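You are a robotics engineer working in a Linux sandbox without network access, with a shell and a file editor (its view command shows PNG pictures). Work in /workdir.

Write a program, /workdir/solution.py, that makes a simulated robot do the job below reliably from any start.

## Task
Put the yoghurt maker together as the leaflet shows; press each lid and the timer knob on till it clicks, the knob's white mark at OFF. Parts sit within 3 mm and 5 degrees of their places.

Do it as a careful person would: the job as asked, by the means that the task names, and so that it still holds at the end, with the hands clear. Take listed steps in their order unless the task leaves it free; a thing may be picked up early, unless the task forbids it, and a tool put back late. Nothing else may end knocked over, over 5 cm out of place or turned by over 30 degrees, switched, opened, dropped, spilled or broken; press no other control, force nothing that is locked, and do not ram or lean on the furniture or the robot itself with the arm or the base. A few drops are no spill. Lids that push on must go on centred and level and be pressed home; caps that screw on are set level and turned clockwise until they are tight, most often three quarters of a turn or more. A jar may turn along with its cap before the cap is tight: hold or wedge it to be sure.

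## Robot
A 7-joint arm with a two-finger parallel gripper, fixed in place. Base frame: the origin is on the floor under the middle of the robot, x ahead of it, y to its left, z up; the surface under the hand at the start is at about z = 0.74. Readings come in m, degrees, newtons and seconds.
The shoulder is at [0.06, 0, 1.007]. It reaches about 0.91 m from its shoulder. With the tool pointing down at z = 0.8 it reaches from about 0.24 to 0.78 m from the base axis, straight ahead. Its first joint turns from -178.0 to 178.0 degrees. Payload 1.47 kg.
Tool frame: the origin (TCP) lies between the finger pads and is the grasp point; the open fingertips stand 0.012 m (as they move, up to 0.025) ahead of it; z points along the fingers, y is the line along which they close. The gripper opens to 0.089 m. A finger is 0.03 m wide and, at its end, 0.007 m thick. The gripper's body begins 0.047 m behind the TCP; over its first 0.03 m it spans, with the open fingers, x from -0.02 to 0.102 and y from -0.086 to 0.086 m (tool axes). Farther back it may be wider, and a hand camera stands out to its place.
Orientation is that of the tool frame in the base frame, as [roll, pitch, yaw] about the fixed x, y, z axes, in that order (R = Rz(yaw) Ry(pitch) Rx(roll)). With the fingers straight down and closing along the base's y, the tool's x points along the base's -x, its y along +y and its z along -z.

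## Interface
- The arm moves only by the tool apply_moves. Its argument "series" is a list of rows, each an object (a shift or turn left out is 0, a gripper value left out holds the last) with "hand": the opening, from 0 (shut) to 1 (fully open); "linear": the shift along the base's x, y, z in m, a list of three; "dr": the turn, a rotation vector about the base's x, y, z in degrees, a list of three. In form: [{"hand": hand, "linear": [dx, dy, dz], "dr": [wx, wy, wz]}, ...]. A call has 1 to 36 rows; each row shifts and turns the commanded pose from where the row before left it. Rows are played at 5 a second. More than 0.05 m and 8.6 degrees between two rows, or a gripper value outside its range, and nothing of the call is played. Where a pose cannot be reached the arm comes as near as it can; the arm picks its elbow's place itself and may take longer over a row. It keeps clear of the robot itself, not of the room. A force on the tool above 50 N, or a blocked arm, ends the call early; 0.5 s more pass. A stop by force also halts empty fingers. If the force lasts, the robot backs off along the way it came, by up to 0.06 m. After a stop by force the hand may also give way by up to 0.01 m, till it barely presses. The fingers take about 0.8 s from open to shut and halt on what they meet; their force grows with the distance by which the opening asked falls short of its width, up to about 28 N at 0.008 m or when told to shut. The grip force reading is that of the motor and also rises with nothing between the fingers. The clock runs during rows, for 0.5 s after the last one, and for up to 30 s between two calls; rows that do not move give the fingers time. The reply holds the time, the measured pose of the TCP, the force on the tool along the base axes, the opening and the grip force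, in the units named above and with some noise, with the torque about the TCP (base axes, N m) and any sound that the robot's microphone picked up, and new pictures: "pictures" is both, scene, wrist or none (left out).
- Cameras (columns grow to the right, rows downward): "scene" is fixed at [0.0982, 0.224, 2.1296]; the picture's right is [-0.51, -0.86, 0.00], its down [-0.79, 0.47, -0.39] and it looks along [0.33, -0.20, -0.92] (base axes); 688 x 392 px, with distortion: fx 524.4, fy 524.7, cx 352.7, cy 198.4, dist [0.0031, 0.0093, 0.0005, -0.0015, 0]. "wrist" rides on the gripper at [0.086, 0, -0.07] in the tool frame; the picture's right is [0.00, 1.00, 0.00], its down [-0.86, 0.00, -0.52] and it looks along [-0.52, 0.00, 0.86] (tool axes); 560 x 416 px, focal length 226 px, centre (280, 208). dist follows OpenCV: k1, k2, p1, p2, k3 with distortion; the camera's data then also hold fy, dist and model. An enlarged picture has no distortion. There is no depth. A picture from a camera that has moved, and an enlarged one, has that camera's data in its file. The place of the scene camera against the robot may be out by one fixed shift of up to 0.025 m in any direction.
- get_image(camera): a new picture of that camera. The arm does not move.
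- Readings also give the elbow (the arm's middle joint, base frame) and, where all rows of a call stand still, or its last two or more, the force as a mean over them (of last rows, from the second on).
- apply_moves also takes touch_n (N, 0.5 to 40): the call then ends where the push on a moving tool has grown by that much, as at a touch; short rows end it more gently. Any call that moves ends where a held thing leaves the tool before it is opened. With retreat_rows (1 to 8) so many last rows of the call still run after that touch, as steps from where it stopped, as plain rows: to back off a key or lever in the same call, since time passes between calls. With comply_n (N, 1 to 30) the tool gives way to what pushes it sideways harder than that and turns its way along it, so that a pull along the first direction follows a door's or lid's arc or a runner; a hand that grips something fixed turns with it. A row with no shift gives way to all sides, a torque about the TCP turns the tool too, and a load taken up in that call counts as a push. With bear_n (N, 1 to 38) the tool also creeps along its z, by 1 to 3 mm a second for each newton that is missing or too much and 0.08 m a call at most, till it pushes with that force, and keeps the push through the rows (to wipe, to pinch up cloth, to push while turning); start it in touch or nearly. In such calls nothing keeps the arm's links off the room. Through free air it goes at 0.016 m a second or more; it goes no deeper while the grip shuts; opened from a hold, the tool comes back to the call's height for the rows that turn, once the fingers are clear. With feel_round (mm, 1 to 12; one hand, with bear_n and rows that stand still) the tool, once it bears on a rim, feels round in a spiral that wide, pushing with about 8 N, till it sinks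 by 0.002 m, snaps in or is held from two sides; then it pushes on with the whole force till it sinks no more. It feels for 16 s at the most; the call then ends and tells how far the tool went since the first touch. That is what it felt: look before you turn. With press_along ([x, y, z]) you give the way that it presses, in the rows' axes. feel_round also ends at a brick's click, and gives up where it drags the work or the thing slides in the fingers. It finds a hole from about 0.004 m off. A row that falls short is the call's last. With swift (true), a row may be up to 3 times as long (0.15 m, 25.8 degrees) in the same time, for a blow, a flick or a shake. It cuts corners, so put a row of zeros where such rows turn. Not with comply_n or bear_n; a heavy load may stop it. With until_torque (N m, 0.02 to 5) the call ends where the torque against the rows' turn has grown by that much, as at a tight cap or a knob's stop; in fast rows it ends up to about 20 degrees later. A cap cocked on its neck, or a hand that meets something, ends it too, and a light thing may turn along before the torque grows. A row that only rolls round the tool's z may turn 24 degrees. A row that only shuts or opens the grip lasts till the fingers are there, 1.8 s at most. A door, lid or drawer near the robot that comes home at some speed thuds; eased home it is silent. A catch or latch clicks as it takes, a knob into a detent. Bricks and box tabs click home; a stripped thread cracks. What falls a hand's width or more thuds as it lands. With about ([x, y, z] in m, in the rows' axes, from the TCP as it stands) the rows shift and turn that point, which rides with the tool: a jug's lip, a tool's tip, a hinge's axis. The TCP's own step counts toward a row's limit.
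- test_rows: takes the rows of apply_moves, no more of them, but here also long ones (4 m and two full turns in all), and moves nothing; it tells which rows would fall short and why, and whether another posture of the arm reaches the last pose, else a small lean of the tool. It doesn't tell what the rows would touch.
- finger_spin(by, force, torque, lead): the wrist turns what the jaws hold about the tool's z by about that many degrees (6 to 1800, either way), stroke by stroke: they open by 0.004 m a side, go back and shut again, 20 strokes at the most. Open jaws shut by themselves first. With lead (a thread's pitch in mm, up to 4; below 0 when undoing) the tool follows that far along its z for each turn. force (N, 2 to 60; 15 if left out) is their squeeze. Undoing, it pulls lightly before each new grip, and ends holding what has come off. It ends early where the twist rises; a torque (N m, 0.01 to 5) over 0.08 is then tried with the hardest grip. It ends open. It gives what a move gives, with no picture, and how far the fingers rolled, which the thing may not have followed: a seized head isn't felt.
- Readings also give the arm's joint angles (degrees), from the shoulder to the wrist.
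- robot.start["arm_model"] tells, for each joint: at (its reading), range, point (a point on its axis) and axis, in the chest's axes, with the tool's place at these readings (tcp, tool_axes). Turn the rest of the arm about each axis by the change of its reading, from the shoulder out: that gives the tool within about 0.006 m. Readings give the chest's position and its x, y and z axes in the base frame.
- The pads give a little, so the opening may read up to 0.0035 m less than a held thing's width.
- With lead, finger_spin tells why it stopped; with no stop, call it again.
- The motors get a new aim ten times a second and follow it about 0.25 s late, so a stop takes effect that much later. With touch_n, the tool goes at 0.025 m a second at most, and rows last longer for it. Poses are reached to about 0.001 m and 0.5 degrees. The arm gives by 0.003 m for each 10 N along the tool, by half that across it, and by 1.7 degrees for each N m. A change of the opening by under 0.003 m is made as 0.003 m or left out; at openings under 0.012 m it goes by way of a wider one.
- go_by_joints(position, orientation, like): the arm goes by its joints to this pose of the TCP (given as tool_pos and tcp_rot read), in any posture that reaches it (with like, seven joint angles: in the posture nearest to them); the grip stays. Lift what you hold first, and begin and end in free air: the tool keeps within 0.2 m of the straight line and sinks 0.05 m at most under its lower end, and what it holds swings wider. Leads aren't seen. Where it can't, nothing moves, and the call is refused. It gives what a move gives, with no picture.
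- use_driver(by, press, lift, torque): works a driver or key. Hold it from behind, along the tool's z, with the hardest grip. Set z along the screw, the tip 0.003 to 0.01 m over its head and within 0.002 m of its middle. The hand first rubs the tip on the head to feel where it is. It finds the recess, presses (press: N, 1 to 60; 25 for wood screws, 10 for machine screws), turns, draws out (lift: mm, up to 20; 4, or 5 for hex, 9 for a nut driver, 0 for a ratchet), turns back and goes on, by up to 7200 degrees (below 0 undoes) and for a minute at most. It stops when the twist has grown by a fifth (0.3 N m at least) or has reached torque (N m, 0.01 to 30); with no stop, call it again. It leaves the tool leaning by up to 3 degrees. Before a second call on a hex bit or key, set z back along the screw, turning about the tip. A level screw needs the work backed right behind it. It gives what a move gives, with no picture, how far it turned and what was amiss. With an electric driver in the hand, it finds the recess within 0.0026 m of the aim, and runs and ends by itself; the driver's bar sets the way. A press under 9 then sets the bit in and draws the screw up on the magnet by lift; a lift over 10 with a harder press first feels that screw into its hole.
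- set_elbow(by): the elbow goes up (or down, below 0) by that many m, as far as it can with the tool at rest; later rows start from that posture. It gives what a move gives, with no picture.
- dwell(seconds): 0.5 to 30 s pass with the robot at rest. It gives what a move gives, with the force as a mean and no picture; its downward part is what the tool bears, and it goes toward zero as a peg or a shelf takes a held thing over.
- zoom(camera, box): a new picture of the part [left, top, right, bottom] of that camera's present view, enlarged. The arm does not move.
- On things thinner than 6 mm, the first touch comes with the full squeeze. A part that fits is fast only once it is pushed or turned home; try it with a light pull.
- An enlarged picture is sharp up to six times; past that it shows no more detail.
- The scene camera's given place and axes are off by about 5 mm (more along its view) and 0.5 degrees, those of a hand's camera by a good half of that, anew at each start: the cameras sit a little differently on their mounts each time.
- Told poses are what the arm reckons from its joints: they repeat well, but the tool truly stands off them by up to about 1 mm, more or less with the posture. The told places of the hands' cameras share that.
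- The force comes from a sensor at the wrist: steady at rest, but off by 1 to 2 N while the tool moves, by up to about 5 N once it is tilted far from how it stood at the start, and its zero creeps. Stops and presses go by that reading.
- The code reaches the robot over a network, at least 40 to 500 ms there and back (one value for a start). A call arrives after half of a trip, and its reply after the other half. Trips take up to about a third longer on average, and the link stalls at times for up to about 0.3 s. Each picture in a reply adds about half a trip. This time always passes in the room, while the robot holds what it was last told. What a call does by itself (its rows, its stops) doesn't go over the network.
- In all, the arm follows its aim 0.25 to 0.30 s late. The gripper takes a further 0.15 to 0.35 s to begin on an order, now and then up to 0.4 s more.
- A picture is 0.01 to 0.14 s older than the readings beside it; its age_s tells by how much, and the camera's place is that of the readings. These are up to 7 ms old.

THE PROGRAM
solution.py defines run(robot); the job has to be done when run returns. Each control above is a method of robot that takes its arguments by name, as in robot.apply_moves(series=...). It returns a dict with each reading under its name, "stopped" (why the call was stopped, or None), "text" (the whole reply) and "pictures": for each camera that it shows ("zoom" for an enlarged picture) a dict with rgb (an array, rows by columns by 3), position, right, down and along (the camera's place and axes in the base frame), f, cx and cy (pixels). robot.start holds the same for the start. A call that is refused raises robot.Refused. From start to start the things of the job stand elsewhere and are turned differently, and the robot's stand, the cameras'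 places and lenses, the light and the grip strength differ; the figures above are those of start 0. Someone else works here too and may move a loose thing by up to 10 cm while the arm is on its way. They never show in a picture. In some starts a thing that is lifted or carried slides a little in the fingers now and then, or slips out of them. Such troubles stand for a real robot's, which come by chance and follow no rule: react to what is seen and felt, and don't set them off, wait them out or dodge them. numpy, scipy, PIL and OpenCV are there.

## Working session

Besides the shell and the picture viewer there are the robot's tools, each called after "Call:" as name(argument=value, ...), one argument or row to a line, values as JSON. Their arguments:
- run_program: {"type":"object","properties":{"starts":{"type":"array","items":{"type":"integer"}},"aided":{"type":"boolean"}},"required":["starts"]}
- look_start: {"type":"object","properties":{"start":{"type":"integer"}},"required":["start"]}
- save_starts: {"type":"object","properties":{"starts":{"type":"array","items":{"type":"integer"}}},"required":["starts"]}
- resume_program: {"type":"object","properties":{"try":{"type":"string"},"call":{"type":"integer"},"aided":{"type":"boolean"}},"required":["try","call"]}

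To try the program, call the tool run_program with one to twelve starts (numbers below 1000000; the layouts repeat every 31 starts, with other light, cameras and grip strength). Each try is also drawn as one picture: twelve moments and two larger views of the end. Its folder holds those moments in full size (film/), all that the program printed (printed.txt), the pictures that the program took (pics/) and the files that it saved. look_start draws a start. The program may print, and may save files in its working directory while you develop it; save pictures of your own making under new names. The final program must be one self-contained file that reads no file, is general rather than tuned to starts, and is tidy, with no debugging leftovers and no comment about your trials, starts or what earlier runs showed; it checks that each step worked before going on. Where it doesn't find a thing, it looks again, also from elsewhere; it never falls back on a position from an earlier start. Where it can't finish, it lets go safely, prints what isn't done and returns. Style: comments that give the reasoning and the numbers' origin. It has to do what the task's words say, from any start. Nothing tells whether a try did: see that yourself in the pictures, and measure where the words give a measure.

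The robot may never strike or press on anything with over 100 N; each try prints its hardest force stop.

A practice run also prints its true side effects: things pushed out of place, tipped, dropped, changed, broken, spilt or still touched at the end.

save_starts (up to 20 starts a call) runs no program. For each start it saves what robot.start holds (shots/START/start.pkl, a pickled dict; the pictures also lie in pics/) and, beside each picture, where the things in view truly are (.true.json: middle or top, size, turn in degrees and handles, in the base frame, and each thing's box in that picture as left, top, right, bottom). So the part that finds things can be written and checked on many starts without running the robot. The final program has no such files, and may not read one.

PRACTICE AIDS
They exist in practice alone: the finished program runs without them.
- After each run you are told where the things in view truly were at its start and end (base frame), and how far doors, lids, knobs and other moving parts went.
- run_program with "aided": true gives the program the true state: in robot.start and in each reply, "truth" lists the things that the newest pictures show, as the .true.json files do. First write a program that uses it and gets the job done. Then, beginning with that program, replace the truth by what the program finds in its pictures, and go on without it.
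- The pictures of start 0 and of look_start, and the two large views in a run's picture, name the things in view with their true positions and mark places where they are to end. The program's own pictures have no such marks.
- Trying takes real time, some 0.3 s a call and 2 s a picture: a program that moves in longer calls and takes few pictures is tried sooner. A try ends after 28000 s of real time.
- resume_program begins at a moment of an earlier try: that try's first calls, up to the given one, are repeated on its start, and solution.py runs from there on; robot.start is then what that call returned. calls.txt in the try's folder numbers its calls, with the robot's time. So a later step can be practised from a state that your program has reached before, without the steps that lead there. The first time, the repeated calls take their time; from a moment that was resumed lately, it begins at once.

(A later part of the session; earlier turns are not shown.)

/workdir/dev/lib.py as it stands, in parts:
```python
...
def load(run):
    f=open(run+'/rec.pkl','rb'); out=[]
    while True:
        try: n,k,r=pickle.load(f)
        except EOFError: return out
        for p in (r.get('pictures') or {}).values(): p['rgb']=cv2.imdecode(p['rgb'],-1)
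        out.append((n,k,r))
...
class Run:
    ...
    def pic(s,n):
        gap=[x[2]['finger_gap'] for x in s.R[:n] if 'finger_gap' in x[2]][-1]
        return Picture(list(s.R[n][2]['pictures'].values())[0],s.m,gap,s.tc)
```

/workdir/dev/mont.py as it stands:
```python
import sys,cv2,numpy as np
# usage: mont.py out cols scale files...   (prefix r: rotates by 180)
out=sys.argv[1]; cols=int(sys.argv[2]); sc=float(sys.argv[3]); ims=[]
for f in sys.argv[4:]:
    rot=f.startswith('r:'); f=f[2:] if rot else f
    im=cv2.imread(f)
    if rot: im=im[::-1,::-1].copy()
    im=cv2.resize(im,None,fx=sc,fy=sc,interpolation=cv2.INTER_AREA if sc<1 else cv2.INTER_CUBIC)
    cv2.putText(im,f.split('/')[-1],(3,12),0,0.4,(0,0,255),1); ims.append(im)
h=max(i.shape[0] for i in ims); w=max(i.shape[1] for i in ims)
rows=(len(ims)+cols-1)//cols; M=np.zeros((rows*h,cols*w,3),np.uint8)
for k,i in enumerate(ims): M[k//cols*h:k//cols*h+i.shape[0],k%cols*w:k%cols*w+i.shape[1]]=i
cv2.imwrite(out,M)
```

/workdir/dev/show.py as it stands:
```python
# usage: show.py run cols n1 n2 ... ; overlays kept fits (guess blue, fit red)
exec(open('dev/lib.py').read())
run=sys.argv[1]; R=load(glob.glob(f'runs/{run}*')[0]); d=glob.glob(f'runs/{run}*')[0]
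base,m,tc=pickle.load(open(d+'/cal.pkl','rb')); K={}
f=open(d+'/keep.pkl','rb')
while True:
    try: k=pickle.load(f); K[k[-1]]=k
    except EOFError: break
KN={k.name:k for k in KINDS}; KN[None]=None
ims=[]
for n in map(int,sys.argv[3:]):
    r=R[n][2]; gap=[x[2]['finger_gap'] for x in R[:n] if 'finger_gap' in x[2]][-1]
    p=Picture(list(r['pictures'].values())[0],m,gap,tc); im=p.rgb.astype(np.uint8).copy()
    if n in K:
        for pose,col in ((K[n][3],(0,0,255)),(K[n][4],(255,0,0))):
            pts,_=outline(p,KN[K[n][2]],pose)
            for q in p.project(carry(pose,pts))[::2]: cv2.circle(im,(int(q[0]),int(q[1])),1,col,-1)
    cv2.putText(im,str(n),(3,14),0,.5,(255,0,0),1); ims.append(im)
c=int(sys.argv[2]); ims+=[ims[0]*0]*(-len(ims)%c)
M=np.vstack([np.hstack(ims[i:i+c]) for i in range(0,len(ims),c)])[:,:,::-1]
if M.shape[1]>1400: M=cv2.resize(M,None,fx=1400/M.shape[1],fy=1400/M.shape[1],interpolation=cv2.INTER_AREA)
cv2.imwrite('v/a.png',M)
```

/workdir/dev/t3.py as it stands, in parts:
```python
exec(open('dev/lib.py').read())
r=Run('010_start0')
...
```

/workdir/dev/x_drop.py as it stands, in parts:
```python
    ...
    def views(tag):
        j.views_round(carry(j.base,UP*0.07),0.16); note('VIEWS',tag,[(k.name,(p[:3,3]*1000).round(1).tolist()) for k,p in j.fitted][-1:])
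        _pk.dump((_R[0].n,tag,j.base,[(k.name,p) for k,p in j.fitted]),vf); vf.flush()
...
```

Call:
run_program(
  starts=[5,8,12,13,3,4,6],
  aided=true,
)

```text
start 5: the program ran to its end; ended at 266 s after 149 calls; force stops 0; side effects: none; picture: runs/011_start5/film.png
truly, at the start (base frame, m): yoghurt maker base middle [0.603, 0.02, 0.773], turned -90.0 degrees; green jar rack middle [0.693, -0.233, 0.78], turned -77.0 degrees; glass yoghurt jar middle [0.345, 0.007, 0.775], turned -142.0 degrees; glass yoghurt jar middle [0.524, -0.312, 0.775], turned -84.0 degrees; glass yoghurt jar middle [0.428, -0.215, 0.775], turned -78.0 degrees; glass yoghurt jar middle [0.407, -0.302, 0.775], turned 42.0 degrees; glass yoghurt jar middle [0.65, -0.44, 0.775], turned -49.0 degrees; clear dome cover middle [0.703, 0.273, 0.789], turned -92.0 degrees; yellow jar lid middle [0.413, 0.213, 0.747], turned -96.0 degrees; yellow jar lid middle [0.52, 0.242, 0.747], turned -91.0 degrees; yellow jar lid middle [0.526, 0.327, 0.747], turned -115.0 degrees; yellow jar lid middle [0.422, 0.447, 0.747], turned 22.0 degrees; yellow jar lid middle [0.698, 0.492, 0.747], turned 147.0 degrees; black timer knob middle [0.428, 0.071, 0.749], turned 96.0 degrees
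truly, at the end (base frame, m): yoghurt maker base middle [0.603, 0.02, 0.773], turned -90.0 degrees; green jar rack middle [0.63, 0.021, 0.814], turned -91.0 degrees; glass yoghurt jar middle [0.681, -0.017, 0.809], turned -178.0 degrees; glass yoghurt jar middle [0.652, 0.01, 0.875], turned 10.0 degrees; glass yoghurt jar middle [0.692, 0.06, 0.817], turned 41.0 degrees; glass yoghurt jar middle [0.615, -0.045, 0.821], turned -169.0 degrees; clear dome cover middle [0.703, 0.273, 0.789], turned -92.0 degrees; yellow jar lid middle [0.413, 0.213, 0.747], turned -96.0 degrees; yellow jar lid middle [0.52, 0.242, 0.747], turned -91.0 degrees; yellow jar lid middle [0.526, 0.327, 0.747], turned -115.0 degrees; yellow jar lid middle [0.422, 0.447, 0.747], turned 22.0 degrees; yellow jar lid middle [0.698, 0.492, 0.747], turned 147.0 degrees; black timer knob middle [0.428, 0.071, 0.749], turned 96.0 degrees; leaflet middle [0.929, 0.02, 0.873], turned -90.0 degrees

start 8: the program ran to its end; ended at 320 s after 170 calls; force stops 0; side effects: none; picture: runs/011_start8/film.png
truly, at the start (base frame, m): yoghurt maker base middle [0.603, -0.08, 0.773], turned -90.0 degrees; green jar rack middle [0.606, -0.333, 0.78], turned -85.0 degrees; glass yoghurt jar middle [0.393, -0.11, 0.775], turned -17.0 degrees; glass yoghurt jar middle [0.378, -0.219, 0.775], turned -142.0 degrees; glass yoghurt jar middle [0.376, -0.314, 0.775], turned -55.0 degrees; glass yoghurt jar middle [0.447, -0.466, 0.775], turned -131.0 degrees; glass yoghurt jar middle [0.688, -0.562, 0.775], turned 123.0 degrees; clear dome cover middle [0.678, 0.196, 0.789], turned -88.0 degrees; yellow jar lid middle [0.465, 0.095, 0.747], turned -92.0 degrees; yellow jar lid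 middle [0.492, 0.206, 0.747], turned -111.0 degrees; yellow jar lid middle [0.392, 0.262, 0.747], turned 161.0 degrees; yellow jar lid middle [0.575, 0.381, 0.747], turned -171.0 degrees; yellow jar lid middle [0.817, 0.405, 0.747], turned 47.0 degrees; black timer knob middle [0.397, 0.05, 0.749], turned -73.0 degrees
truly, at the end (base frame, m): yoghurt maker base middle [0.603, -0.08, 0.773], turned -90.0 degrees; green jar rack middle [0.631, -0.08, 0.814], turned -90.0 degrees; glass yoghurt jar middle [0.682, -0.117, 0.809], turned -33.0 degrees; glass yoghurt jar middle [0.579, -0.042, 0.823], turned -123.0 degrees; glass yoghurt jar middle [0.682, -0.042, 0.809], turned 41.0 degrees; glass yoghurt jar middle [0.659, -0.074, 0.869], turned 8.0 degrees; glass yoghurt jar middle [0.688, -0.562, 0.775], turned 123.0 degrees; clear dome cover middle [0.678, 0.196, 0.789], turned -88.0 degrees; yellow jar lid middle [0.465, 0.095, 0.747], turned -92.0 degrees; yellow jar lid middle [0.492, 0.206, 0.747], turned -111.0 degrees; yellow jar lid middle [0.392, 0.262, 0.747], turned 161.0 degrees; yellow jar lid middle [0.575, 0.381, 0.747], turned -171.0 degrees; yellow jar lid middle [0.817, 0.405, 0.747], turned 47.0 degrees; black timer knob middle [0.397, 0.05, 0.749], turned -73.0 degrees; leaflet middle [0.924, -0.055, 0.873], turned -91.0 degrees

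start 12: the program ran to its end; ended at 163 s after 124 calls; force stops 0; side effects: none; picture: runs/011_start12/film.png
truly, at the start (base frame, m): yoghurt maker base middle [0.614, 0.023, 0.773], turned -91.0 degrees; green jar rack middle [0.672, -0.228, 0.78], turned -81.0 degrees; glass yoghurt jar middle [0.307, -0.141, 0.775], turned 50.0 degrees; glass yoghurt jar middle [0.416, -0.216, 0.775], turned -74.0 degrees; glass yoghurt jar middle [0.505, -0.17, 0.775], turned -71.0 degrees; glass yoghurt jar middle [0.567, -0.39, 0.775], turned -81.0 degrees; glass yoghurt jar middle [0.782, -0.397, 0.775], turned 176.0 degrees; clear dome cover middle [0.674, 0.3, 0.789], turned -101.0 degrees; yellow jar lid middle [0.413, 0.155, 0.747], turned -150.0 degrees; yellow jar lid middle [0.488, 0.293, 0.747], turned 12.0 degrees; yellow jar lid middle [0.317, 0.332, 0.747], turned -90.0 degrees; yellow jar lid middle [0.457, 0.505, 0.747], turned -109.0 degrees; yellow jar lid middle [0.717, 0.526, 0.747], turned -77.0 degrees; black timer knob middle [0.437, -0.012, 0.749], turned 179.0 degrees
truly, at the end (base frame, m): yoghurt maker base middle [0.614, 0.023, 0.773], turned -91.0 degrees; green jar rack middle [0.641, 0.023, 0.814], turned -91.0 degrees; glass yoghurt jar middle [0.701, -0.023, 0.817], turned -3.0 degrees; glass yoghurt jar middle [0.615, -0.039, 0.821], turned -65.0 degrees; glass yoghurt jar middle [0.66, -0.005, 0.861], turned -94.0 degrees; glass yoghurt jar middle [0.567, -0.39, 0.775], turned -81.0 degrees; glass yoghurt jar middle [0.782, -0.397, 0.775], turned 176.0 degrees; clear dome cover middle [0.674, 0.3, 0.789], turned -101.0 degrees; yellow jar lid middle [0.413, 0.155, 0.747], turned -150.0 degrees;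 yellow jar lid middle [0.488, 0.293, 0.747], turned 12.0 degrees; yellow jar lid middle [0.317, 0.332, 0.747], turned -90.0 degrees; yellow jar lid middle [0.457, 0.505, 0.747], turned -109.0 degrees; yellow jar lid middle [0.717, 0.526, 0.747], turned -77.0 degrees; black timer knob middle [0.437, -0.012, 0.749], turned 179.0 degrees; leaflet middle [0.926, 0.006, 0.873], turned -89.0 degrees

start 13: the program ran to its end; ended at 316 s after 235 calls; force stops 0; side effects: none; picture: runs/011_start13/film.png
truly, at the start (base frame, m): yoghurt maker base middle [0.672, -0.042, 0.773], turned -91.0 degrees; green jar rack middle [0.758, -0.32, 0.78], turned -4.0 degrees; glass yoghurt jar middle [0.474, -0.092, 0.775], turned -53.0 degrees; glass yoghurt jar middle [0.564, -0.429, 0.775], turned -180.0 degrees; glass yoghurt jar middle [0.711, -0.499, 0.775], turned 161.0 degrees; glass yoghurt jar middle [0.379, -0.252, 0.775], turned 69.0 degrees; glass yoghurt jar middle [0.584, -0.343, 0.775], turned -150.0 degrees; clear dome cover middle [0.724, 0.222, 0.789], turned -89.0 degrees; yellow jar lid middle [0.478, 0.144, 0.747], turned -95.0 degrees; yellow jar lid middle [0.559, 0.234, 0.747], turned -101.0 degrees; yellow jar lid middle [0.331, 0.203, 0.747], turned 1.0 degrees; yellow jar lid middle [0.47, 0.377, 0.747], turned 179.0 degrees; yellow jar lid middle [0.691, 0.444, 0.747], turned 177.0 degrees; black timer knob middle [0.56, -0.19, 0.749], turned -131.0 degrees
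truly, at the end (base frame, m): yoghurt maker base middle [0.672, -0.042, 0.773], turned -91.0 degrees; green jar rack middle [0.7, -0.042, 0.814], turned 53.0 degrees; glass yoghurt jar middle [0.477, -0.177, 0.767], turned 1.0 degrees; glass yoghurt jar middle [0.564, -0.429, 0.775], turned -180.0 degrees; glass yoghurt jar middle [0.711, -0.499, 0.775], turned 161.0 degrees; glass yoghurt jar middle [0.751, -0.08, 0.809], turned 68.0 degrees; glass yoghurt jar middle [0.584, -0.343, 0.775], turned -150.0 degrees; clear dome cover middle [0.724, 0.222, 0.789], turned -89.0 degrees; yellow jar lid middle [0.478, 0.144, 0.747], turned -95.0 degrees; yellow jar lid middle [0.559, 0.234, 0.747], turned -101.0 degrees; yellow jar lid middle [0.331, 0.203, 0.747], turned 1.0 degrees; yellow jar lid middle [0.47, 0.377, 0.747], turned 179.0 degrees; yellow jar lid middle [0.691, 0.444, 0.747], turned 177.0 degrees; black timer knob middle [0.56, -0.19, 0.749], turned -131.0 degrees

start 3: the program crashed; ended at 588 s after 384 calls; force stops 0; side effects: none; picture: runs/011_start3/film.png
truly, at the start (base frame, m): yoghurt maker base middle [0.603, 0.02, 0.773], turned -90.0 degrees; green jar rack middle [0.675, -0.231, 0.78], turned -72.0 degrees; glass yoghurt jar middle [0.325, -0.252, 0.775], turned -64.0 degrees; glass yoghurt jar middle [0.5, -0.23, 0.775], turned -89.0 degrees; glass yoghurt jar middle [0.373, -0.391, 0.775], turned -81.0 degrees; glass yoghurt jar middle [0.478, -0.385, 0.775], turned -114.0 degrees; glass yoghurt jar middle [0.762, -0.419, 0.775], turned 149.0 degrees; clear dome cover middle [0.697, 0.264, 0.789], turned -81.0 degrees; yellow jar lid middle [0.363, 0.088, 0.747], turned 156.0 degrees; yellow jar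 lid middle [0.417, 0.204, 0.747], turned -82.0 degrees; yellow jar lid middle [0.342, 0.338, 0.747], turned 39.0 degrees; yellow jar lid middle [0.469, 0.385, 0.747], turned -63.0 degrees; yellow jar lid middle [0.725, 0.457, 0.747], turned -69.0 degrees; black timer knob middle [0.395, -0.012, 0.749], turned 160.0 degrees
truly, at the end (base frame, m): yoghurt maker base middle [0.603, 0.02, 0.773], turned -90.0 degrees; green jar rack middle [0.63, 0.02, 0.814], turned -18.0 degrees; glass yoghurt jar middle [0.681, -0.016, 0.809], turned -54.0 degrees; glass yoghurt jar middle [0.682, 0.057, 0.809], turned -11.0 degrees; glass yoghurt jar middle [0.611, -0.04, 0.809], turned 32.0 degrees; glass yoghurt jar middle [0.611, 0.079, 0.809], turned -129.0 degrees; glass yoghurt jar middle [0.812, -0.48, 0.775], turned 150.0 degrees; clear dome cover middle [0.697, 0.264, 0.789], turned -81.0 degrees; yellow jar lid middle [0.681, -0.016, 0.84], turned 141.0 degrees; yellow jar lid middle [0.591, 0.116, 0.828], turned -166.0 degrees; yellow jar lid middle [0.646, 0.083, 0.825], turned -128.0 degrees; yellow jar lid middle [0.361, 0.695, 0.754], turned -90.0 degrees; yellow jar lid middle [0.725, 0.457, 0.747], turned -69.0 degrees; black timer knob middle [0.402, -0.024, 0.749], turned 168.0 degrees
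Traceback (most recent call last):
  File "solution.py", line 1398, in run
    j.take(kind,part,grip_pose(kind,part,0,15)); spot=j.free_spots(kind,np.array(upright([0.55,-0.3,0.74])),j.room())[0]
    ~~~~~~^^^^^^^^^^^^^^^^^^^^^^^^^^^^^^^^^^^^^
  File "solution.py", line 1131, in take
    raise Trouble(f"lifting the {kind.name} failed ({self.arm.stopped})")
<run_path>.Trouble: lifting the knob failed (stopped in row 5: the held thing left the tool; the commanded pose is now the measured one)

start 4: the program ran to its end; ended at 533 s after 336 calls; force stops 0; side effects: none; picture: runs/011_start4/film.png
truly, at the start (base frame, m): yoghurt maker base middle [0.603, 0.07, 0.773], turned -90.0 degrees; green jar rack middle [0.673, -0.204, 0.78], turned -84.0 degrees; glass yoghurt jar middle [0.403, 0.188, 0.775], turned 112.0 degrees; glass yoghurt jar middle [0.577, -0.41, 0.775], turned -95.0 degrees; glass yoghurt jar middle [0.439, -0.322, 0.775], turned -165.0 degrees; glass yoghurt jar middle [0.762, -0.45, 0.775], turned -85.0 degrees; glass yoghurt jar middle [0.387, -0.102, 0.775], turned -113.0 degrees; clear dome cover middle [0.705, 0.311, 0.789], turned -94.0 degrees; yellow jar lid middle [0.366, 0.285, 0.747], turned 16.0 degrees; yellow jar lid middle [0.458, 0.31, 0.747], turned -115.0 degrees; yellow jar lid middle [0.42, 0.427, 0.747], turned -105.0 degrees; yellow jar lid middle [0.563, 0.483, 0.747], turned 88.0 degrees; yellow jar lid middle [0.55, 0.604, 0.747], turned -171.0 degrees; black timer knob middle [0.402, 0.069, 0.749], turned -53.0 degrees
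truly, at the end (base frame, m): yoghurt maker base middle [0.603, 0.07, 0.773], turned -90.0 degrees; green jar rack middle [0.63, 0.07, 0.814], turned -90.0 degrees; glass yoghurt jar middle [0.681, 0.107, 0.809], turned 132.0 degrees; glass yoghurt jar middle [0.611, 0.13, 0.809], turned -115.0 degrees; glass yoghurt jar middle [0.611, 0.01, 0.809], turned -66.0 degrees; glass yoghurt jar middle [0.567, 0.07, 0.809], turned -51.0 degrees; glass yoghurt jar middle [0.682, 0.033, 0.809], turned -133.0 degrees; clear dome cover middle [0.705, 0.311, 0.789], turned -94.0 degrees; yellow jar lid middle [0.658, 0.049, 0.855], turned -27.0 degrees; yellow jar lid middle [0.617, 0.083, 0.825], turned -129.0 degrees; yellow jar lid middle [0.573, 0.422, 0.747], turned -142.0 degrees; yellow jar lid middle [0.564, 0.486, 0.747], turned 88.0 degrees; yellow jar lid middle [0.55, 0.604, 0.747], turned -171.0 degrees; black timer knob middle [0.567, -0.279, 0.749], turned 90.0 degrees

start 6: the program ran to its end; ended at 513 s after 337 calls; force stops 0; side effects: none; picture: runs/011_start6/film.png
truly, at the start (base frame, m): yoghurt maker base middle [0.599, 0.033, 0.773], turned -89.0 degrees; green jar rack middle [0.682, -0.249, 0.78], turned -83.0 degrees; glass yoghurt jar middle [0.5, -0.173, 0.775], turned 152.0 degrees; glass yoghurt jar middle [0.371, -0.188, 0.775], turned -42.0 degrees; glass yoghurt jar middle [0.486, -0.281, 0.775], turned -76.0 degrees; glass yoghurt jar middle [0.456, -0.399, 0.775], turned -21.0 degrees; glass yoghurt jar middle [0.76, -0.452, 0.775], turned -100.0 degrees; clear dome cover middle [0.703, 0.28, 0.789], turned -86.0 degrees; yellow jar lid middle [0.381, 0.168, 0.747], turned -8.0 degrees; yellow jar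 lid middle [0.487, 0.191, 0.747], turned 179.0 degrees; yellow jar lid middle [0.288, 0.255, 0.747], turned 119.0 degrees; yellow jar lid middle [0.452, 0.385, 0.747], turned 11.0 degrees; yellow jar lid middle [0.68, 0.449, 0.747], turned -2.0 degrees; black timer knob middle [0.383, 0.013, 0.749], turned 22.0 degrees
truly, at the end (base frame, m): yoghurt maker base middle [0.599, 0.033, 0.773], turned -89.0 degrees; green jar rack middle [0.628, 0.033, 0.814], turned -89.0 degrees; glass yoghurt jar middle [0.677, 0.071, 0.809], turned -137.0 degrees; glass yoghurt jar middle [0.679, -0.003, 0.809], turned -46.0 degrees; glass yoghurt jar middle [0.608, -0.027, 0.809], turned 15.0 degrees; glass yoghurt jar middle [0.607, 0.092, 0.809], turned -35.0 degrees; glass yoghurt jar middle [0.566, 0.032, 0.809], turned -75.0 degrees; clear dome cover middle [0.703, 0.28, 0.789], turned -86.0 degrees; yellow jar lid middle [0.658, 0.025, 0.826], turned -173.0 degrees; yellow jar lid middle [0.614, 0.067, 0.866], turned 156.0 degrees; yellow jar lid middle [0.606, 0.049, 0.856], turned 72.0 degrees; yellow jar lid middle [0.488, -0.326, 0.747], turned 109.0 degrees; yellow jar lid middle [0.68, 0.449, 0.747], turned -2.0 degrees; black timer knob middle [0.538, -0.335, 0.754], turned -90.0 degrees
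```

```bash
cd /workdir; for s in 5 8 12 13 3 4 6; do echo == $s; grep -E "TROUBLE|TRUTH OFF|MOVED|ASIDE|DROP|VIEWS|  T " runs/011_start$s/out.txt | grep -vE "T .*\] -?[0-9.]+ 0$" | cut -c1-210; grep "left the tool" runs/011_start$s/log.txt | cut -c1-150; done
```

```text
== 5
[83] VIEWS ref [('jar', [-52.3, 37.1, 33.6])]
[99] DROP jar [-3.41 -3.65 -0.  ] [0.68 0.06 0.77]
[105] VIEWS drop jar [('jar', [-52.3, 37.1, 33.6])]
[105]    T glass yoghur [0.692, 0.059, 0.817] 41.0 64
[121] DROP jar [-42.55 -55.58  -0.  ] [0.68 0.06 0.77]
[127] VIEWS drop jar [('jar', [-52.3, 37.1, 33.6])]
[127]    T glass yoghur [0.692, 0.059, 0.817] 41.0 64
[127]    T glass yoghur [0.615, -0.045, 0.822] -170.0 86
[143] DROP jar [-27.5  -64.37  -0.  ] [0.68 0.06 0.77]
[149] VIEWS drop jar [('jar', [-52.3, 37.1, 33.6])]
[149]    T glass yoghur [0.652, 0.01, 0.875] 10.0 31
[149]    T glass yoghur [0.692, 0.06, 0.817] 41.0 64
[149]    T glass yoghur [0.615, -0.045, 0.821] -169.0 86
== 8
[25] TROUBLE the rack is not where it was seen
[33] VIEWS natural []
[104] VIEWS ref [('jar', [-52.3, 37.0, 33.7])]
[120] DROP jar [-60.56 -35.11  -0.  ] [ 0.68 -0.04  0.77]
[126] VIEWS drop jar [('jar', [-52.3, 37.0, 33.7])]
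[126]    T glass yoghur [0.58, -0.041, 0.823] -123.0 90
[142] DROP jar [-1.5  -1.33 -0.  ] [ 0.68 -0.04  0.77]
[148] VIEWS drop jar [('jar', [-52.3, 37.0, 33.7])]
[148]    T glass yoghur [0.579, -0.042, 0.823] -123.0 90
[164] DROP jar [-34.04 -61.17  -0.  ] [ 0.68 -0.04  0.77]
[170] VIEWS drop jar [('jar', [-52.3, 37.0, 33.7])]
[170]    T glass yoghur [0.579, -0.042, 0.823] -123.0 90
[170]    T glass yoghur [0.659, -0.074, 0.869] 8.0 49
== 12
[37]   TRUTH OFF [-0.1   0.28  5.18] 0
[37] MOVED IN HAND
[58] VIEWS ref [('rack', [0.0, 0.0, 34.0])]
[74] DROP jar [-19.01  -6.2   -0.  ] [ 0.69 -0.02  0.77]
[80] VIEWS drop jar [('rack', [0.0, 0.0, 34.0])]
[80]    T glass yoghur [0.701, -0.024, 0.818] -5.0 45
[96] DROP jar [-16.18 -11.76  -0.  ] [ 0.69 -0.02  0.77]
[102] VIEWS drop jar [('rack', [0.0, 0.0, 34.0])]
[102]    T glass yoghur [0.701, -0.023, 0.818] -5.0 44
[102]    T glass yoghur [0.615, -0.039, 0.821] -65.0 90
[118] DROP jar [-3.85 -3.19 -0.  ] [ 0.69 -0.02  0.77]
[124] VIEWS drop jar [('rack', [0.0, 0.0, 34.0])]
[124]    T glass yoghur [0.701, -0.023, 0.817] -3.0 46
[124]    T glass yoghur [0.615, -0.039, 0.821] -65.0 90
[124]    T glass yoghur [0.66, -0.005, 0.861] -94.0 43
== 13
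[26] TROUBLE the rack is not where it was seen
[34] VIEWS natural []
[55]   TRUTH OFF [1.86 0.3  0.81] 0
[58]   TRUTH OFF [1.8  1.05 0.68] 0
[94]   TRUTH OFF [ 2.3   0.55 -0.68] 0
[112] TROUBLE lifting the jar failed (stopped in row 6: the held thing left the tool; the commanded pose is now the measured one)
[119] VIEWS natural [('jar', [-52.1, 37.6, 33.8])]
[119]    T glass yoghur [0.477, -0.177, 0.767] 1.0 90
[129] TROUBLE the jar is not where it was seen
[136] VIEWS natural [('jar', [-52.1, 37.6, 33.8])]
[136]    T glass yoghur [0.477, -0.177, 0.767] 1.0 90
[146] TROUBLE the jar is not where it was seen
[153] VIEWS natural [('jar', [-52.1, 37.6, 33.8])]
[153]    T glass yoghur [0.477, -0.177, 0.767] 1.0 90
[163] TROUBLE the jar is not where it was seen
[170] VIEWS natural [('jar', [-52.1, 37.6, 33.8])]
[170]    T glass yoghur [0.477, -0.177, 0.767] 1.0 90
[184] VIEWS ref [('jar', [-52.1, 37.6, 33.8])]
[186] TROUBLE the jar is not where it was seen
[193] VIEWS natural [('jar', [-52.1, 37.6, 33.8])]
[193]    T glass yoghur [0.477, -0.177, 0.767] 1.0 90
[203] TROUBLE the jar is not where it was seen
[210] VIEWS natural [('jar', [-52.1, 37.6, 33.8])]
[210]    T glass yoghur [0.477, -0.177, 0.767] 1.0 90
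[220] TROUBLE the jar is not where it was seen
[227] VIEWS natural [('jar', [-52.1, 37.6, 33.8])]
[227]    T glass yoghur [0.477, -0.177, 0.767] 1.0 90
112 apply {'n': 7, 'd': [0.0, 0.0, 128.5], 'h': 44.0} t=157.9 p=[0.4741, -0.0918, 0.9018] F=[0.7, 0.4, -0.2] gap=0.0435 q=[-23, -10, 11, 142, 3, 37, -
== 3
[65]   TRUTH OFF [ 1.91  0.6  -0.19] 0
[90]   TRUTH OFF [0.2  0.62 0.52] 1
[154] ASIDE jar [ 0.76 -0.42] [ 0.59 -0.27] 35.0 0.0
[157] TROUBLE the jar is not where it was seen
[165] VIEWS natural [('jar', [19.2, -59.6, 33.9])]
[176] TROUBLE the jar is not where it was seen
[183] VIEWS natural [('jar', [19.2, -59.6, 33.9])]
[194] TROUBLE the jar is not where it was seen
[201] VIEWS natural [('jar', [19.2, -59.6, 33.9])]
[212] TROUBLE the jar is not where it was seen
[219] VIEWS natural [('jar', [19.2, -59.6, 33.9])]
[276] VIEWS ref [('lid', [-52.1, 37.3, 94.0])]
[287] TROUBLE lifting the lid failed (stopped in row 7: the held thing left the tool; the commanded pose is now the measured one)
[295] VIEWS natural [('lid', [-52.1, 37.3, 94.0])]
[319] DROP lid [-86.3   50.51  -0.  ] [0.68 0.06 0.83]
[325] VIEWS drop lid [('lid', [-52.1, 37.3, 94.0])]
[325]    T yellow jar l [0.591, 0.116, 0.828] -166.0 108
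[341] DROP lid [-15.38  12.78  -0.  ] [0.68 0.06 0.83]
[347] VIEWS drop lid [('lid', [-52.1, 37.3, 94.0])]
[347]    T yellow jar l [0.591, 0.116, 0.828] -166.0 108
[347]    T yellow jar l [0.646, 0.083, 0.825] -128.0 98
[367]    T yellow jar l [0.591, 0.116, 0.828] -166.0 108
[367]    T yellow jar l [0.646, 0.083, 0.825] -128.0 98
[367]    T yellow jar l [0.361, 0.695, 0.754] -90.0 90
[373] TABLEVIEWS {'name': 'yellow jar lid', 'centre': [0.681, -0.016, 0.84], 'size': [0.059, 0.059, 0.014], 'yaw': 141.0, 'tilt': 0, 'foot_top_z': [0.833, 0.847]}
287 apply {'n': 7, 'd': [0.0, 0.0, 129.3], 'h': 49.0} t=439.5 p=[0.4165, 0.2042, 0.8943] F=[-0.3, 0.6, 0.2] gap=0.0488 q=[25, -6, 5, 136, 0, 50, -1] s
384 apply {'n': 7, 'd': [0.0, 0.0, 129.3], 'h': 18.0} t=588.1 p=[0.3936, -0.0111, 0.8496] F=[-1.1, 0.2, 0.8] gap=0.0175 q=[-17, -25, 19, 167, 17, 23, 
== 4
[155] ASIDE jar [ 0.76 -0.45] [ 0.55 -0.34] 40.0 0.0
[213] VIEWS ref [('jar', [62.4, 0.2, 33.9])]
[229] DROP lid [-31.21  25.02  -0.  ] [0.68 0.03 0.83]
[235] VIEWS drop lid [('jar', [62.4, 0.2, 33.9])]
[235]    T yellow jar l [0.657, 0.05, 0.855] -26.0 12
[251] DROP lid [-43.87  54.55  -0.  ] [0.68 0.03 0.83]
[257] VIEWS drop lid [('jar', [62.4, 0.2, 33.9])]
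[257]    T yellow jar l [0.658, 0.049, 0.855] -27.0 12
[257]    T yellow jar l [0.617, 0.083, 0.825] -129.0 90
[268] TROUBLE lifting the lid failed (stopped in row 7: the held thing left the tool; the commanded pose is now the measured one)
[276] VIEWS natural [('jar', [62.4, 0.2, 33.9])]
[276]    T yellow jar l [0.658, 0.049, 0.855] -27.0 12
[276]    T yellow jar l [0.617, 0.083, 0.825] -129.0 90
[304]    T yellow jar l [0.658, 0.049, 0.855] -27.0 12
[304]    T yellow jar l [0.617, 0.083, 0.825] -129.0 90
[304]    T yellow jar l [0.573, 0.422, 0.747] -142.0 180
[310] TABLEVIEWS {'name': 'yellow jar lid', 'centre': [0.658, 0.049, 0.855], 'size': [0.059, 0.059, 0.014], 'yaw': -27.0, 'tilt': 12, 'foot_top_z': [0.842, 0.869]}
[336] TABLEVIEWS {'name': 'black timer knob', 'centre': [0.567, -0.279, 0.749], 'size': [0.029, 0.028, 0.019], 'yaw': 90.0, 'tilt': 0, 'foot_top_z': [0.74, 0.759]}
268 apply {'n': 7, 'd': [0.0, 0.0, 129.4], 'h': 49.0} t=420.1 p=[0.4202, 0.4258, 0.8933] F=[0.2, 0.2, -0.1] gap=0.0488 q=[18, 25, 36, 102, -17, 58, 11
325 apply {'n': 8, 'd': [0.0, 0.0, 0.0], 'h': 18.0} t=516.1 p=[0.5499, -0.2969, 0.8996] F=[-0.5, 0.5, -0.1] gap=0.0185 q=[-37, 38, 7, 139, 0, -77, 109
== 6
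[32]   TRUTH OFF [ 1.33 -1.84 -0.3 ] 0
[34]   TRUTH OFF [ 0.33 -0.52  6.45] 0
[34] MOVED IN HAND
[70]   TRUTH OFF [ 0.59 -1.86 -0.9 ] 0
[91]   TRUTH OFF [ 1.24 -1.   -0.74] 1
[155] ASIDE jar [ 0.76 -0.45] [ 0.55 -0.34] 35.0 0.0
[188]   TRUTH OFF [ 1.69 -1.12 -0.78] 0
[192]   TRUTH OFF [ 2.06 -0.59  0.29] 0
[203]   TRUTH OFF [ 2.27 -0.31  0.03] 1
[219] VIEWS ref [('jar', [62.4, 0.3, 33.9])]
[235] DROP lid [-83.28  55.35  -0.  ] [ 0.68 -0.    0.83]
[241] VIEWS drop lid [('jar', [62.4, 0.3, 33.9])]
[241]    T yellow jar l [0.606, 0.049, 0.856] 72.0 11
[257] DROP lid [-60.6   35.04  -0.  ] [ 0.68 -0.    0.83]
[263] VIEWS drop lid [('jar', [62.4, 0.3, 33.9])]
[263]    T yellow jar l [0.658, 0.025, 0.826] -173.0 99
[263]    T yellow jar l [0.606, 0.049, 0.856] 72.0 11
[279] DROP lid [-70.1   71.31  -0.  ] [ 0.68 -0.    0.83]
[285] VIEWS drop lid [('jar', [62.4, 0.3, 33.9])]
[285]    T yellow jar l [0.658, 0.025, 0.826] -173.0 99
[285]    T yellow jar l [0.614, 0.067, 0.866] 156.0 35
[285]    T yellow jar l [0.606, 0.049, 0.856] 72.0 11
[305]    T yellow jar l [0.658, 0.025, 0.826] -173.0 99
[305]    T yellow jar l [0.614, 0.067, 0.866] 156.0 35
[305]    T yellow jar l [0.606, 0.049, 0.856] 72.0 11
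[305]    T yellow jar l [0.489, -0.325, 0.75] 116.0 174
[311] TABLEVIEWS {'name': 'yellow jar lid', 'centre': [0.489, -0.325, 0.75], 'size': [0.059, 0.059, 0.014], 'yaw': 116.0, 'tilt': 174, 'foot_top_z': [0.739, 0.76]}
[323]   TRUTH OFF [-32.23  -1.89 125.89] 0
[331]    T black timer  [0.538, -0.335, 0.754] -90.0 92
[337] TABLEVIEWS {'name': 'black timer knob', 'centre': [0.538, -0.335, 0.754], 'size': [0.029, 0.028, 0.019], 'yaw': -90.0, 'tilt': 92, 'foot_top_z': [0.737, 0.771]}
```

```bash
cd /workdir && cat > dev/pics.py <<'E'
# usage: pics.py cols width run:n run:n ...
exec(open('dev/lib.py').read())
C={}; ims=[]
for a in sys.argv[3:]:
    run,n=a.split(':'); n=int(n)
    if run not in C: C[run]=load('runs/'+run)
    im=list(C[run][n][2]['pictures'].values())[0]['rgb'].copy(); cv2.putText(im,a[4:],(3,14),0,.5,(255,0,0),1); ims.append(im)
c=int(sys.argv[1]); ims+=[ims[0]*0]*(-len(ims)%c)
M=np.vstack([np.hstack(ims[i:i+c]) for i in range(0,len(ims),c)])[:,:,::-1]
w=int(sys.argv[2]); M=cv2.resize(M,None,fx=w/M.shape[1],fy=w/M.shape[1],interpolation=cv2.INTER_AREA)
cv2.imwrite('v/a.png',M)
E
python3 dev/pics.py 3 1500 011_start5:{123,125,127} 011_start12:{76,78,80} 011_start4:{253,255,257}; sed -n '/\[154\]/,/\[183\]/p' runs/011_start3/out.txt
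```

```text
[154] locate jar [ 3.16 -2.67 -0.  ] 0.94
[154] ASIDE jar [ 0.76 -0.42] [ 0.59 -0.27] 35.0 0.0
[157] locate jar [ 0.46 -7.31 -0.  ] 0.09
[157] TROUBLE the jar is not where it was seen
[165] VIEWS natural [('jar', [19.2, -59.6, 33.9])]
[165]    T green jar ra [0.63, 0.02, 0.814] -18.0 0
[165]    T glass yoghur [0.682, -0.017, 0.809] -54.0 0
[165]    T glass yoghur [0.682, 0.057, 0.809] -11.0 0
[165]    T glass yoghur [0.611, -0.04, 0.809] 32.0 0
[165]    T glass yoghur [0.611, 0.08, 0.809] -129.0 0
[165]    T glass yoghur [0.812, -0.48, 0.775] 150.0 0
[165]    T yellow jar l [0.363, 0.088, 0.747] 156.0 0
[165]    T yellow jar l [0.417, 0.204, 0.747] -82.0 0
[165]    T yellow jar l [0.342, 0.338, 0.747] 39.0 0
[165]    T yellow jar l [0.469, 0.385, 0.747] -63.0 0
[165]    T yellow jar l [0.725, 0.457, 0.747] -69.0 0
[173] survey ['jar', 'lid', 'lid', 'lid', 'lid', 'lid', 'dome', 'knob'] [ 0.84 -0.19  0.84  0.22]
[176] locate jar [ -5.23 -12.44   0.  ] 0.11
[176] TROUBLE the jar is not where it was seen
[183] VIEWS natural [('jar', [19.2, -59.6, 33.9])]
```

View /workdir/v/a.png

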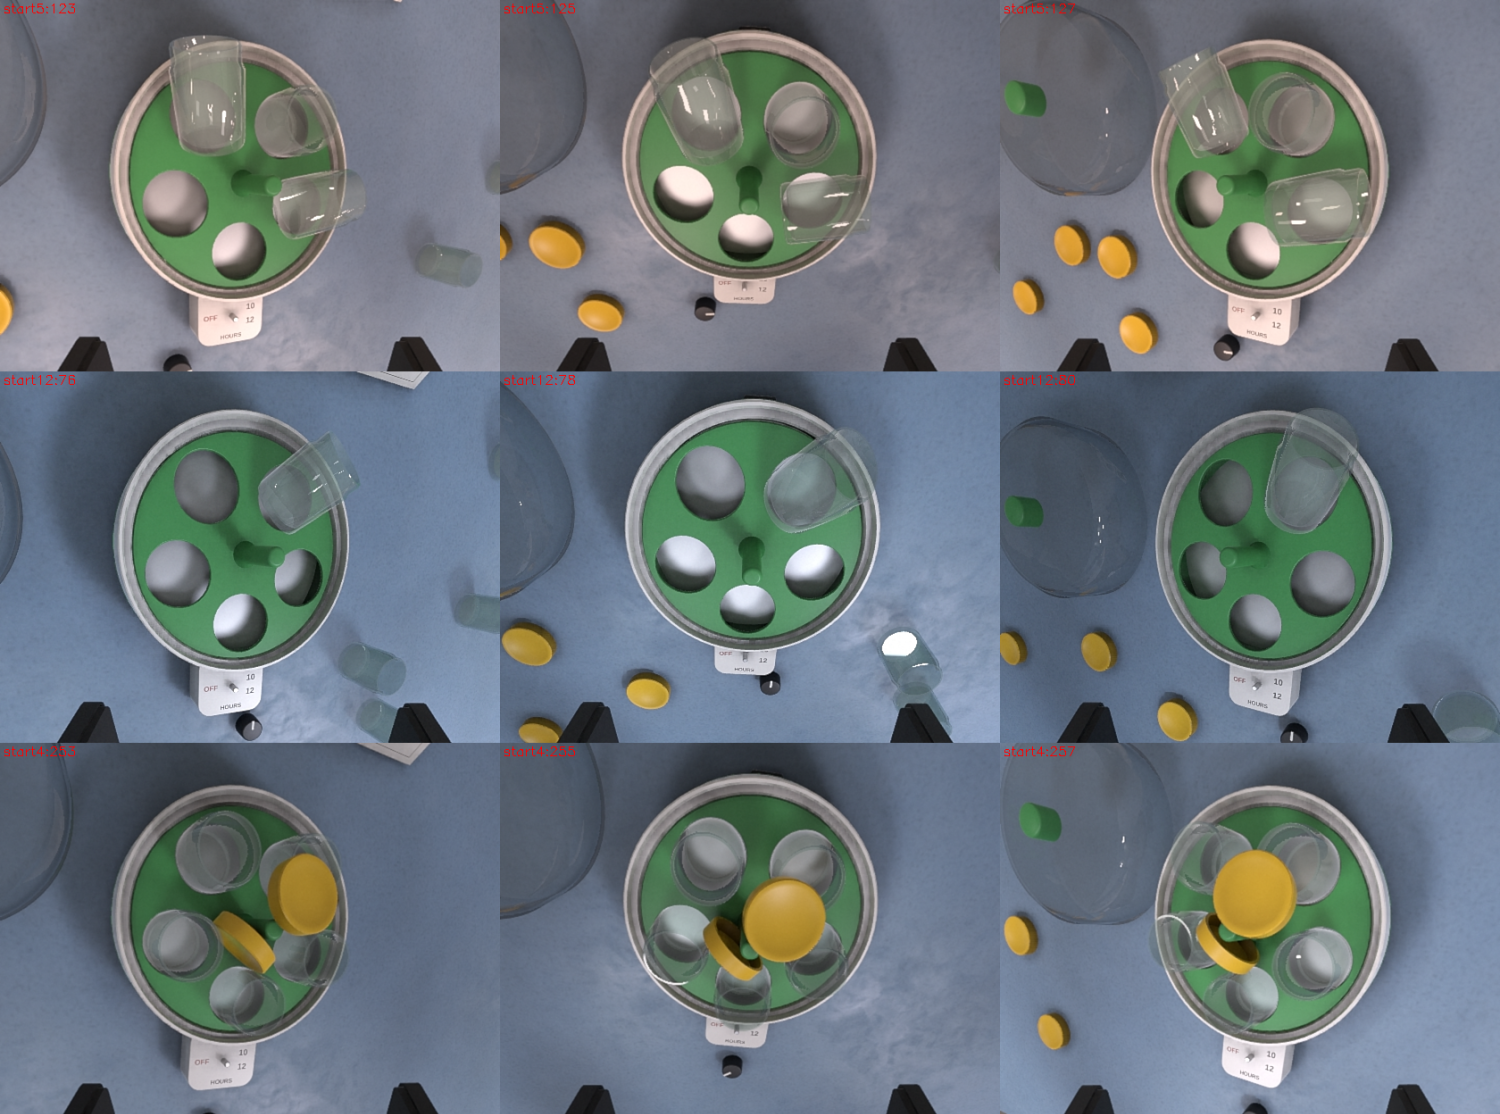

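```bash
cd /workdir && python3 dev/show.py 011_start3 3 154 157 176 && cp v/a.png v/b.png; python3 dev/pics.py 3 1400 011_start6:{307,309,311,333,335,337}; python3 dev/mont.py v/a.png 1 1 v/a.png v/b.png; sed -n '174,177p' runs/011_start3/log.txt | cut -c1-250
```

```text
174 apply {'n': 19, 'd': [115.3, -648.9, -186.5], 'h': 88.8} t=274.4 p=[0.5853, -0.3309, 0.9331] F=[-1.8, -0.7, 0.7] gap=0.0888 q=[-28, 14, 0, 127, 28, -7, -25] 
175 apply {'n': 7, 'd': [199.8, -123.4, 0.7], 'h': 88.8} t=276.5 p=[0.7854, -0.4542, 0.934] F=[-1.2, -0.7, 0.9] gap=0.0888 q=[-26, 61, -12, 50, 17, 25, -8] 
176 zoom
177 apply {'n': 1, 'd': [0.0, 0.0, 0.0], 'h': 88.8} t=277.7 p=[0.7853, -0.454, 0.9339] F=[-1.5, -0.9, 0.8] gap=0.0888 q=[-26, 61, -12, 51, 17, 24, -8] mean force: [-1.54, -0.74, 0.82]
```

View /workdir/v/a.png

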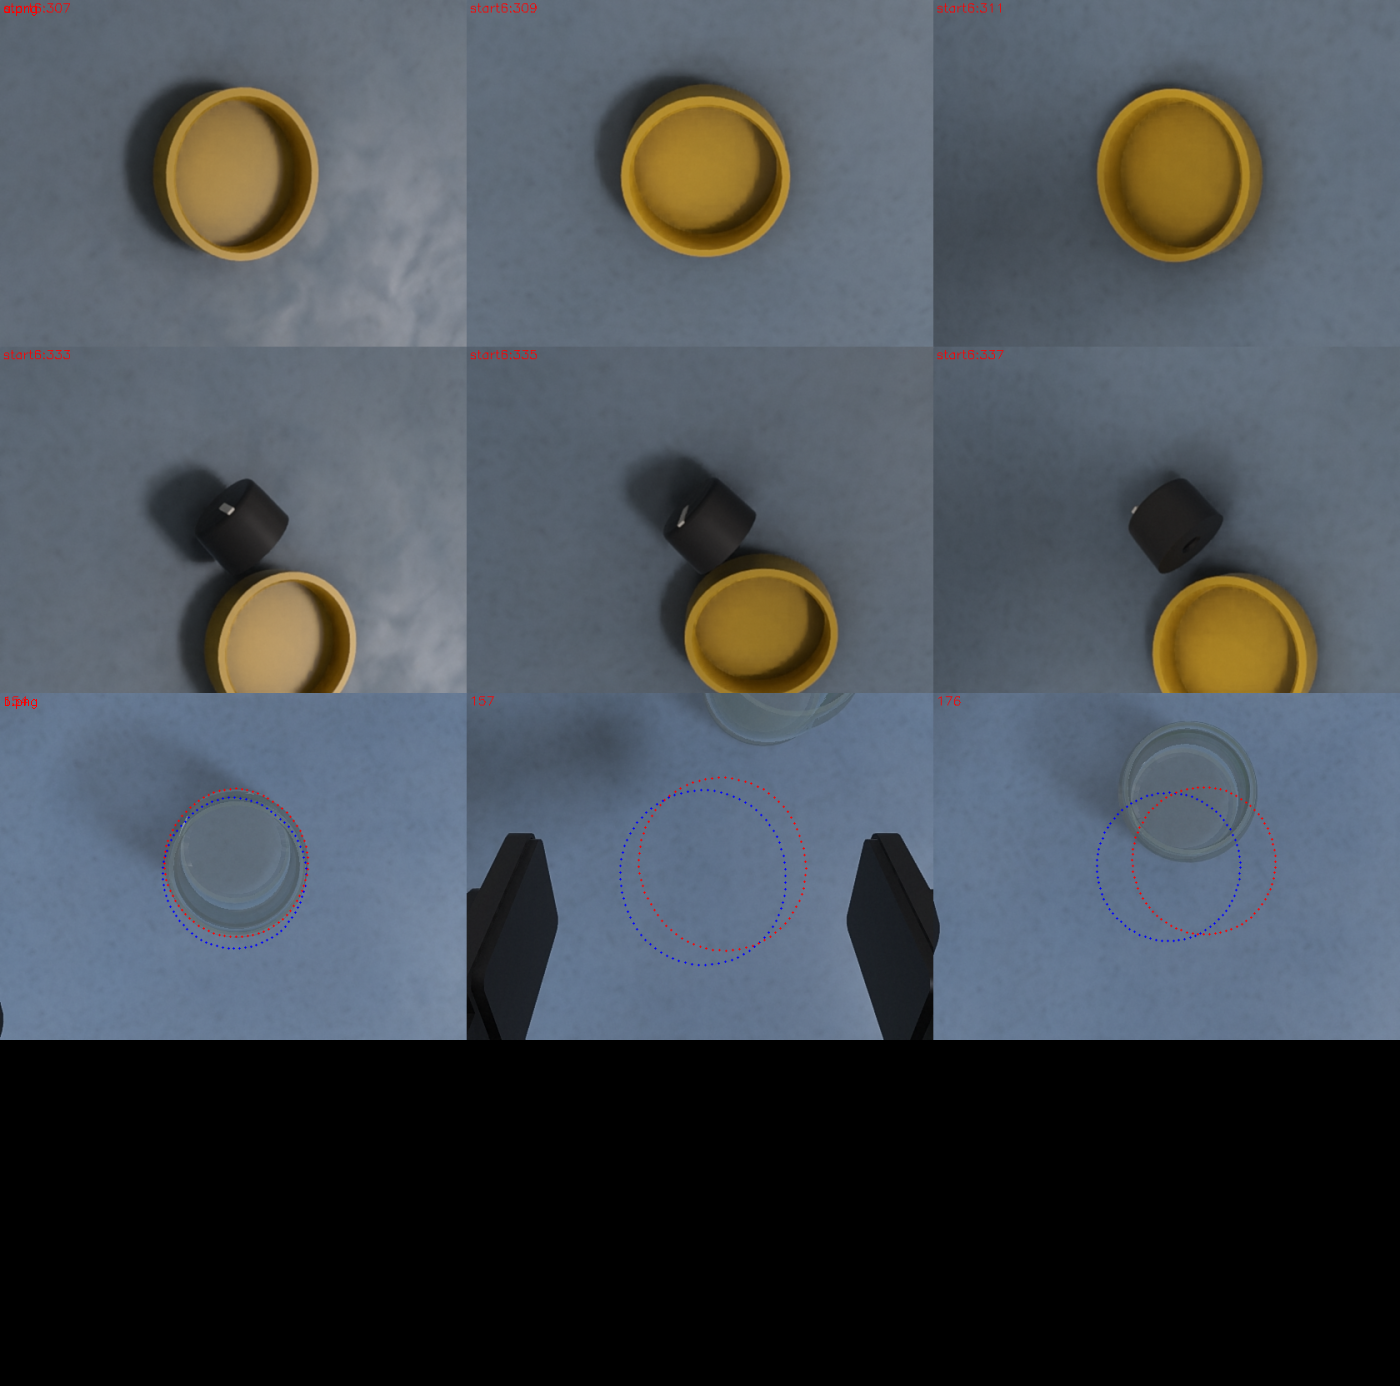

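```bash
cd /workdir
cat > dev/t4.py <<'E'
exec(open('dev/lib.py').read())
ims=[]
for run,n in (('011_start5',125),('011_start12',78),('011_start8',146),('011_start8',148)):
    r=Run(run); p=r.pic(n)
    a=np.clip((p.tint+0.03)/0.12,0,1); b=np.clip(p.tint/0.8,0,1)
    ims.append(np.vstack([p.rgb.astype(np.uint8)[:,:,::-1],cv2.applyColorMap(np.uint8(a*255),cv2.COLORMAP_JET),cv2.applyColorMap(np.uint8(b*255),cv2.COLORMAP_JET)]))
M=np.hstack(ims); cv2.imwrite('v/a.png',cv2.resize(M,None,fx=.62,fy=.62,interpolation=cv2.INTER_AREA))
E
python3 dev/t4.py
```

```text
(no output)
```

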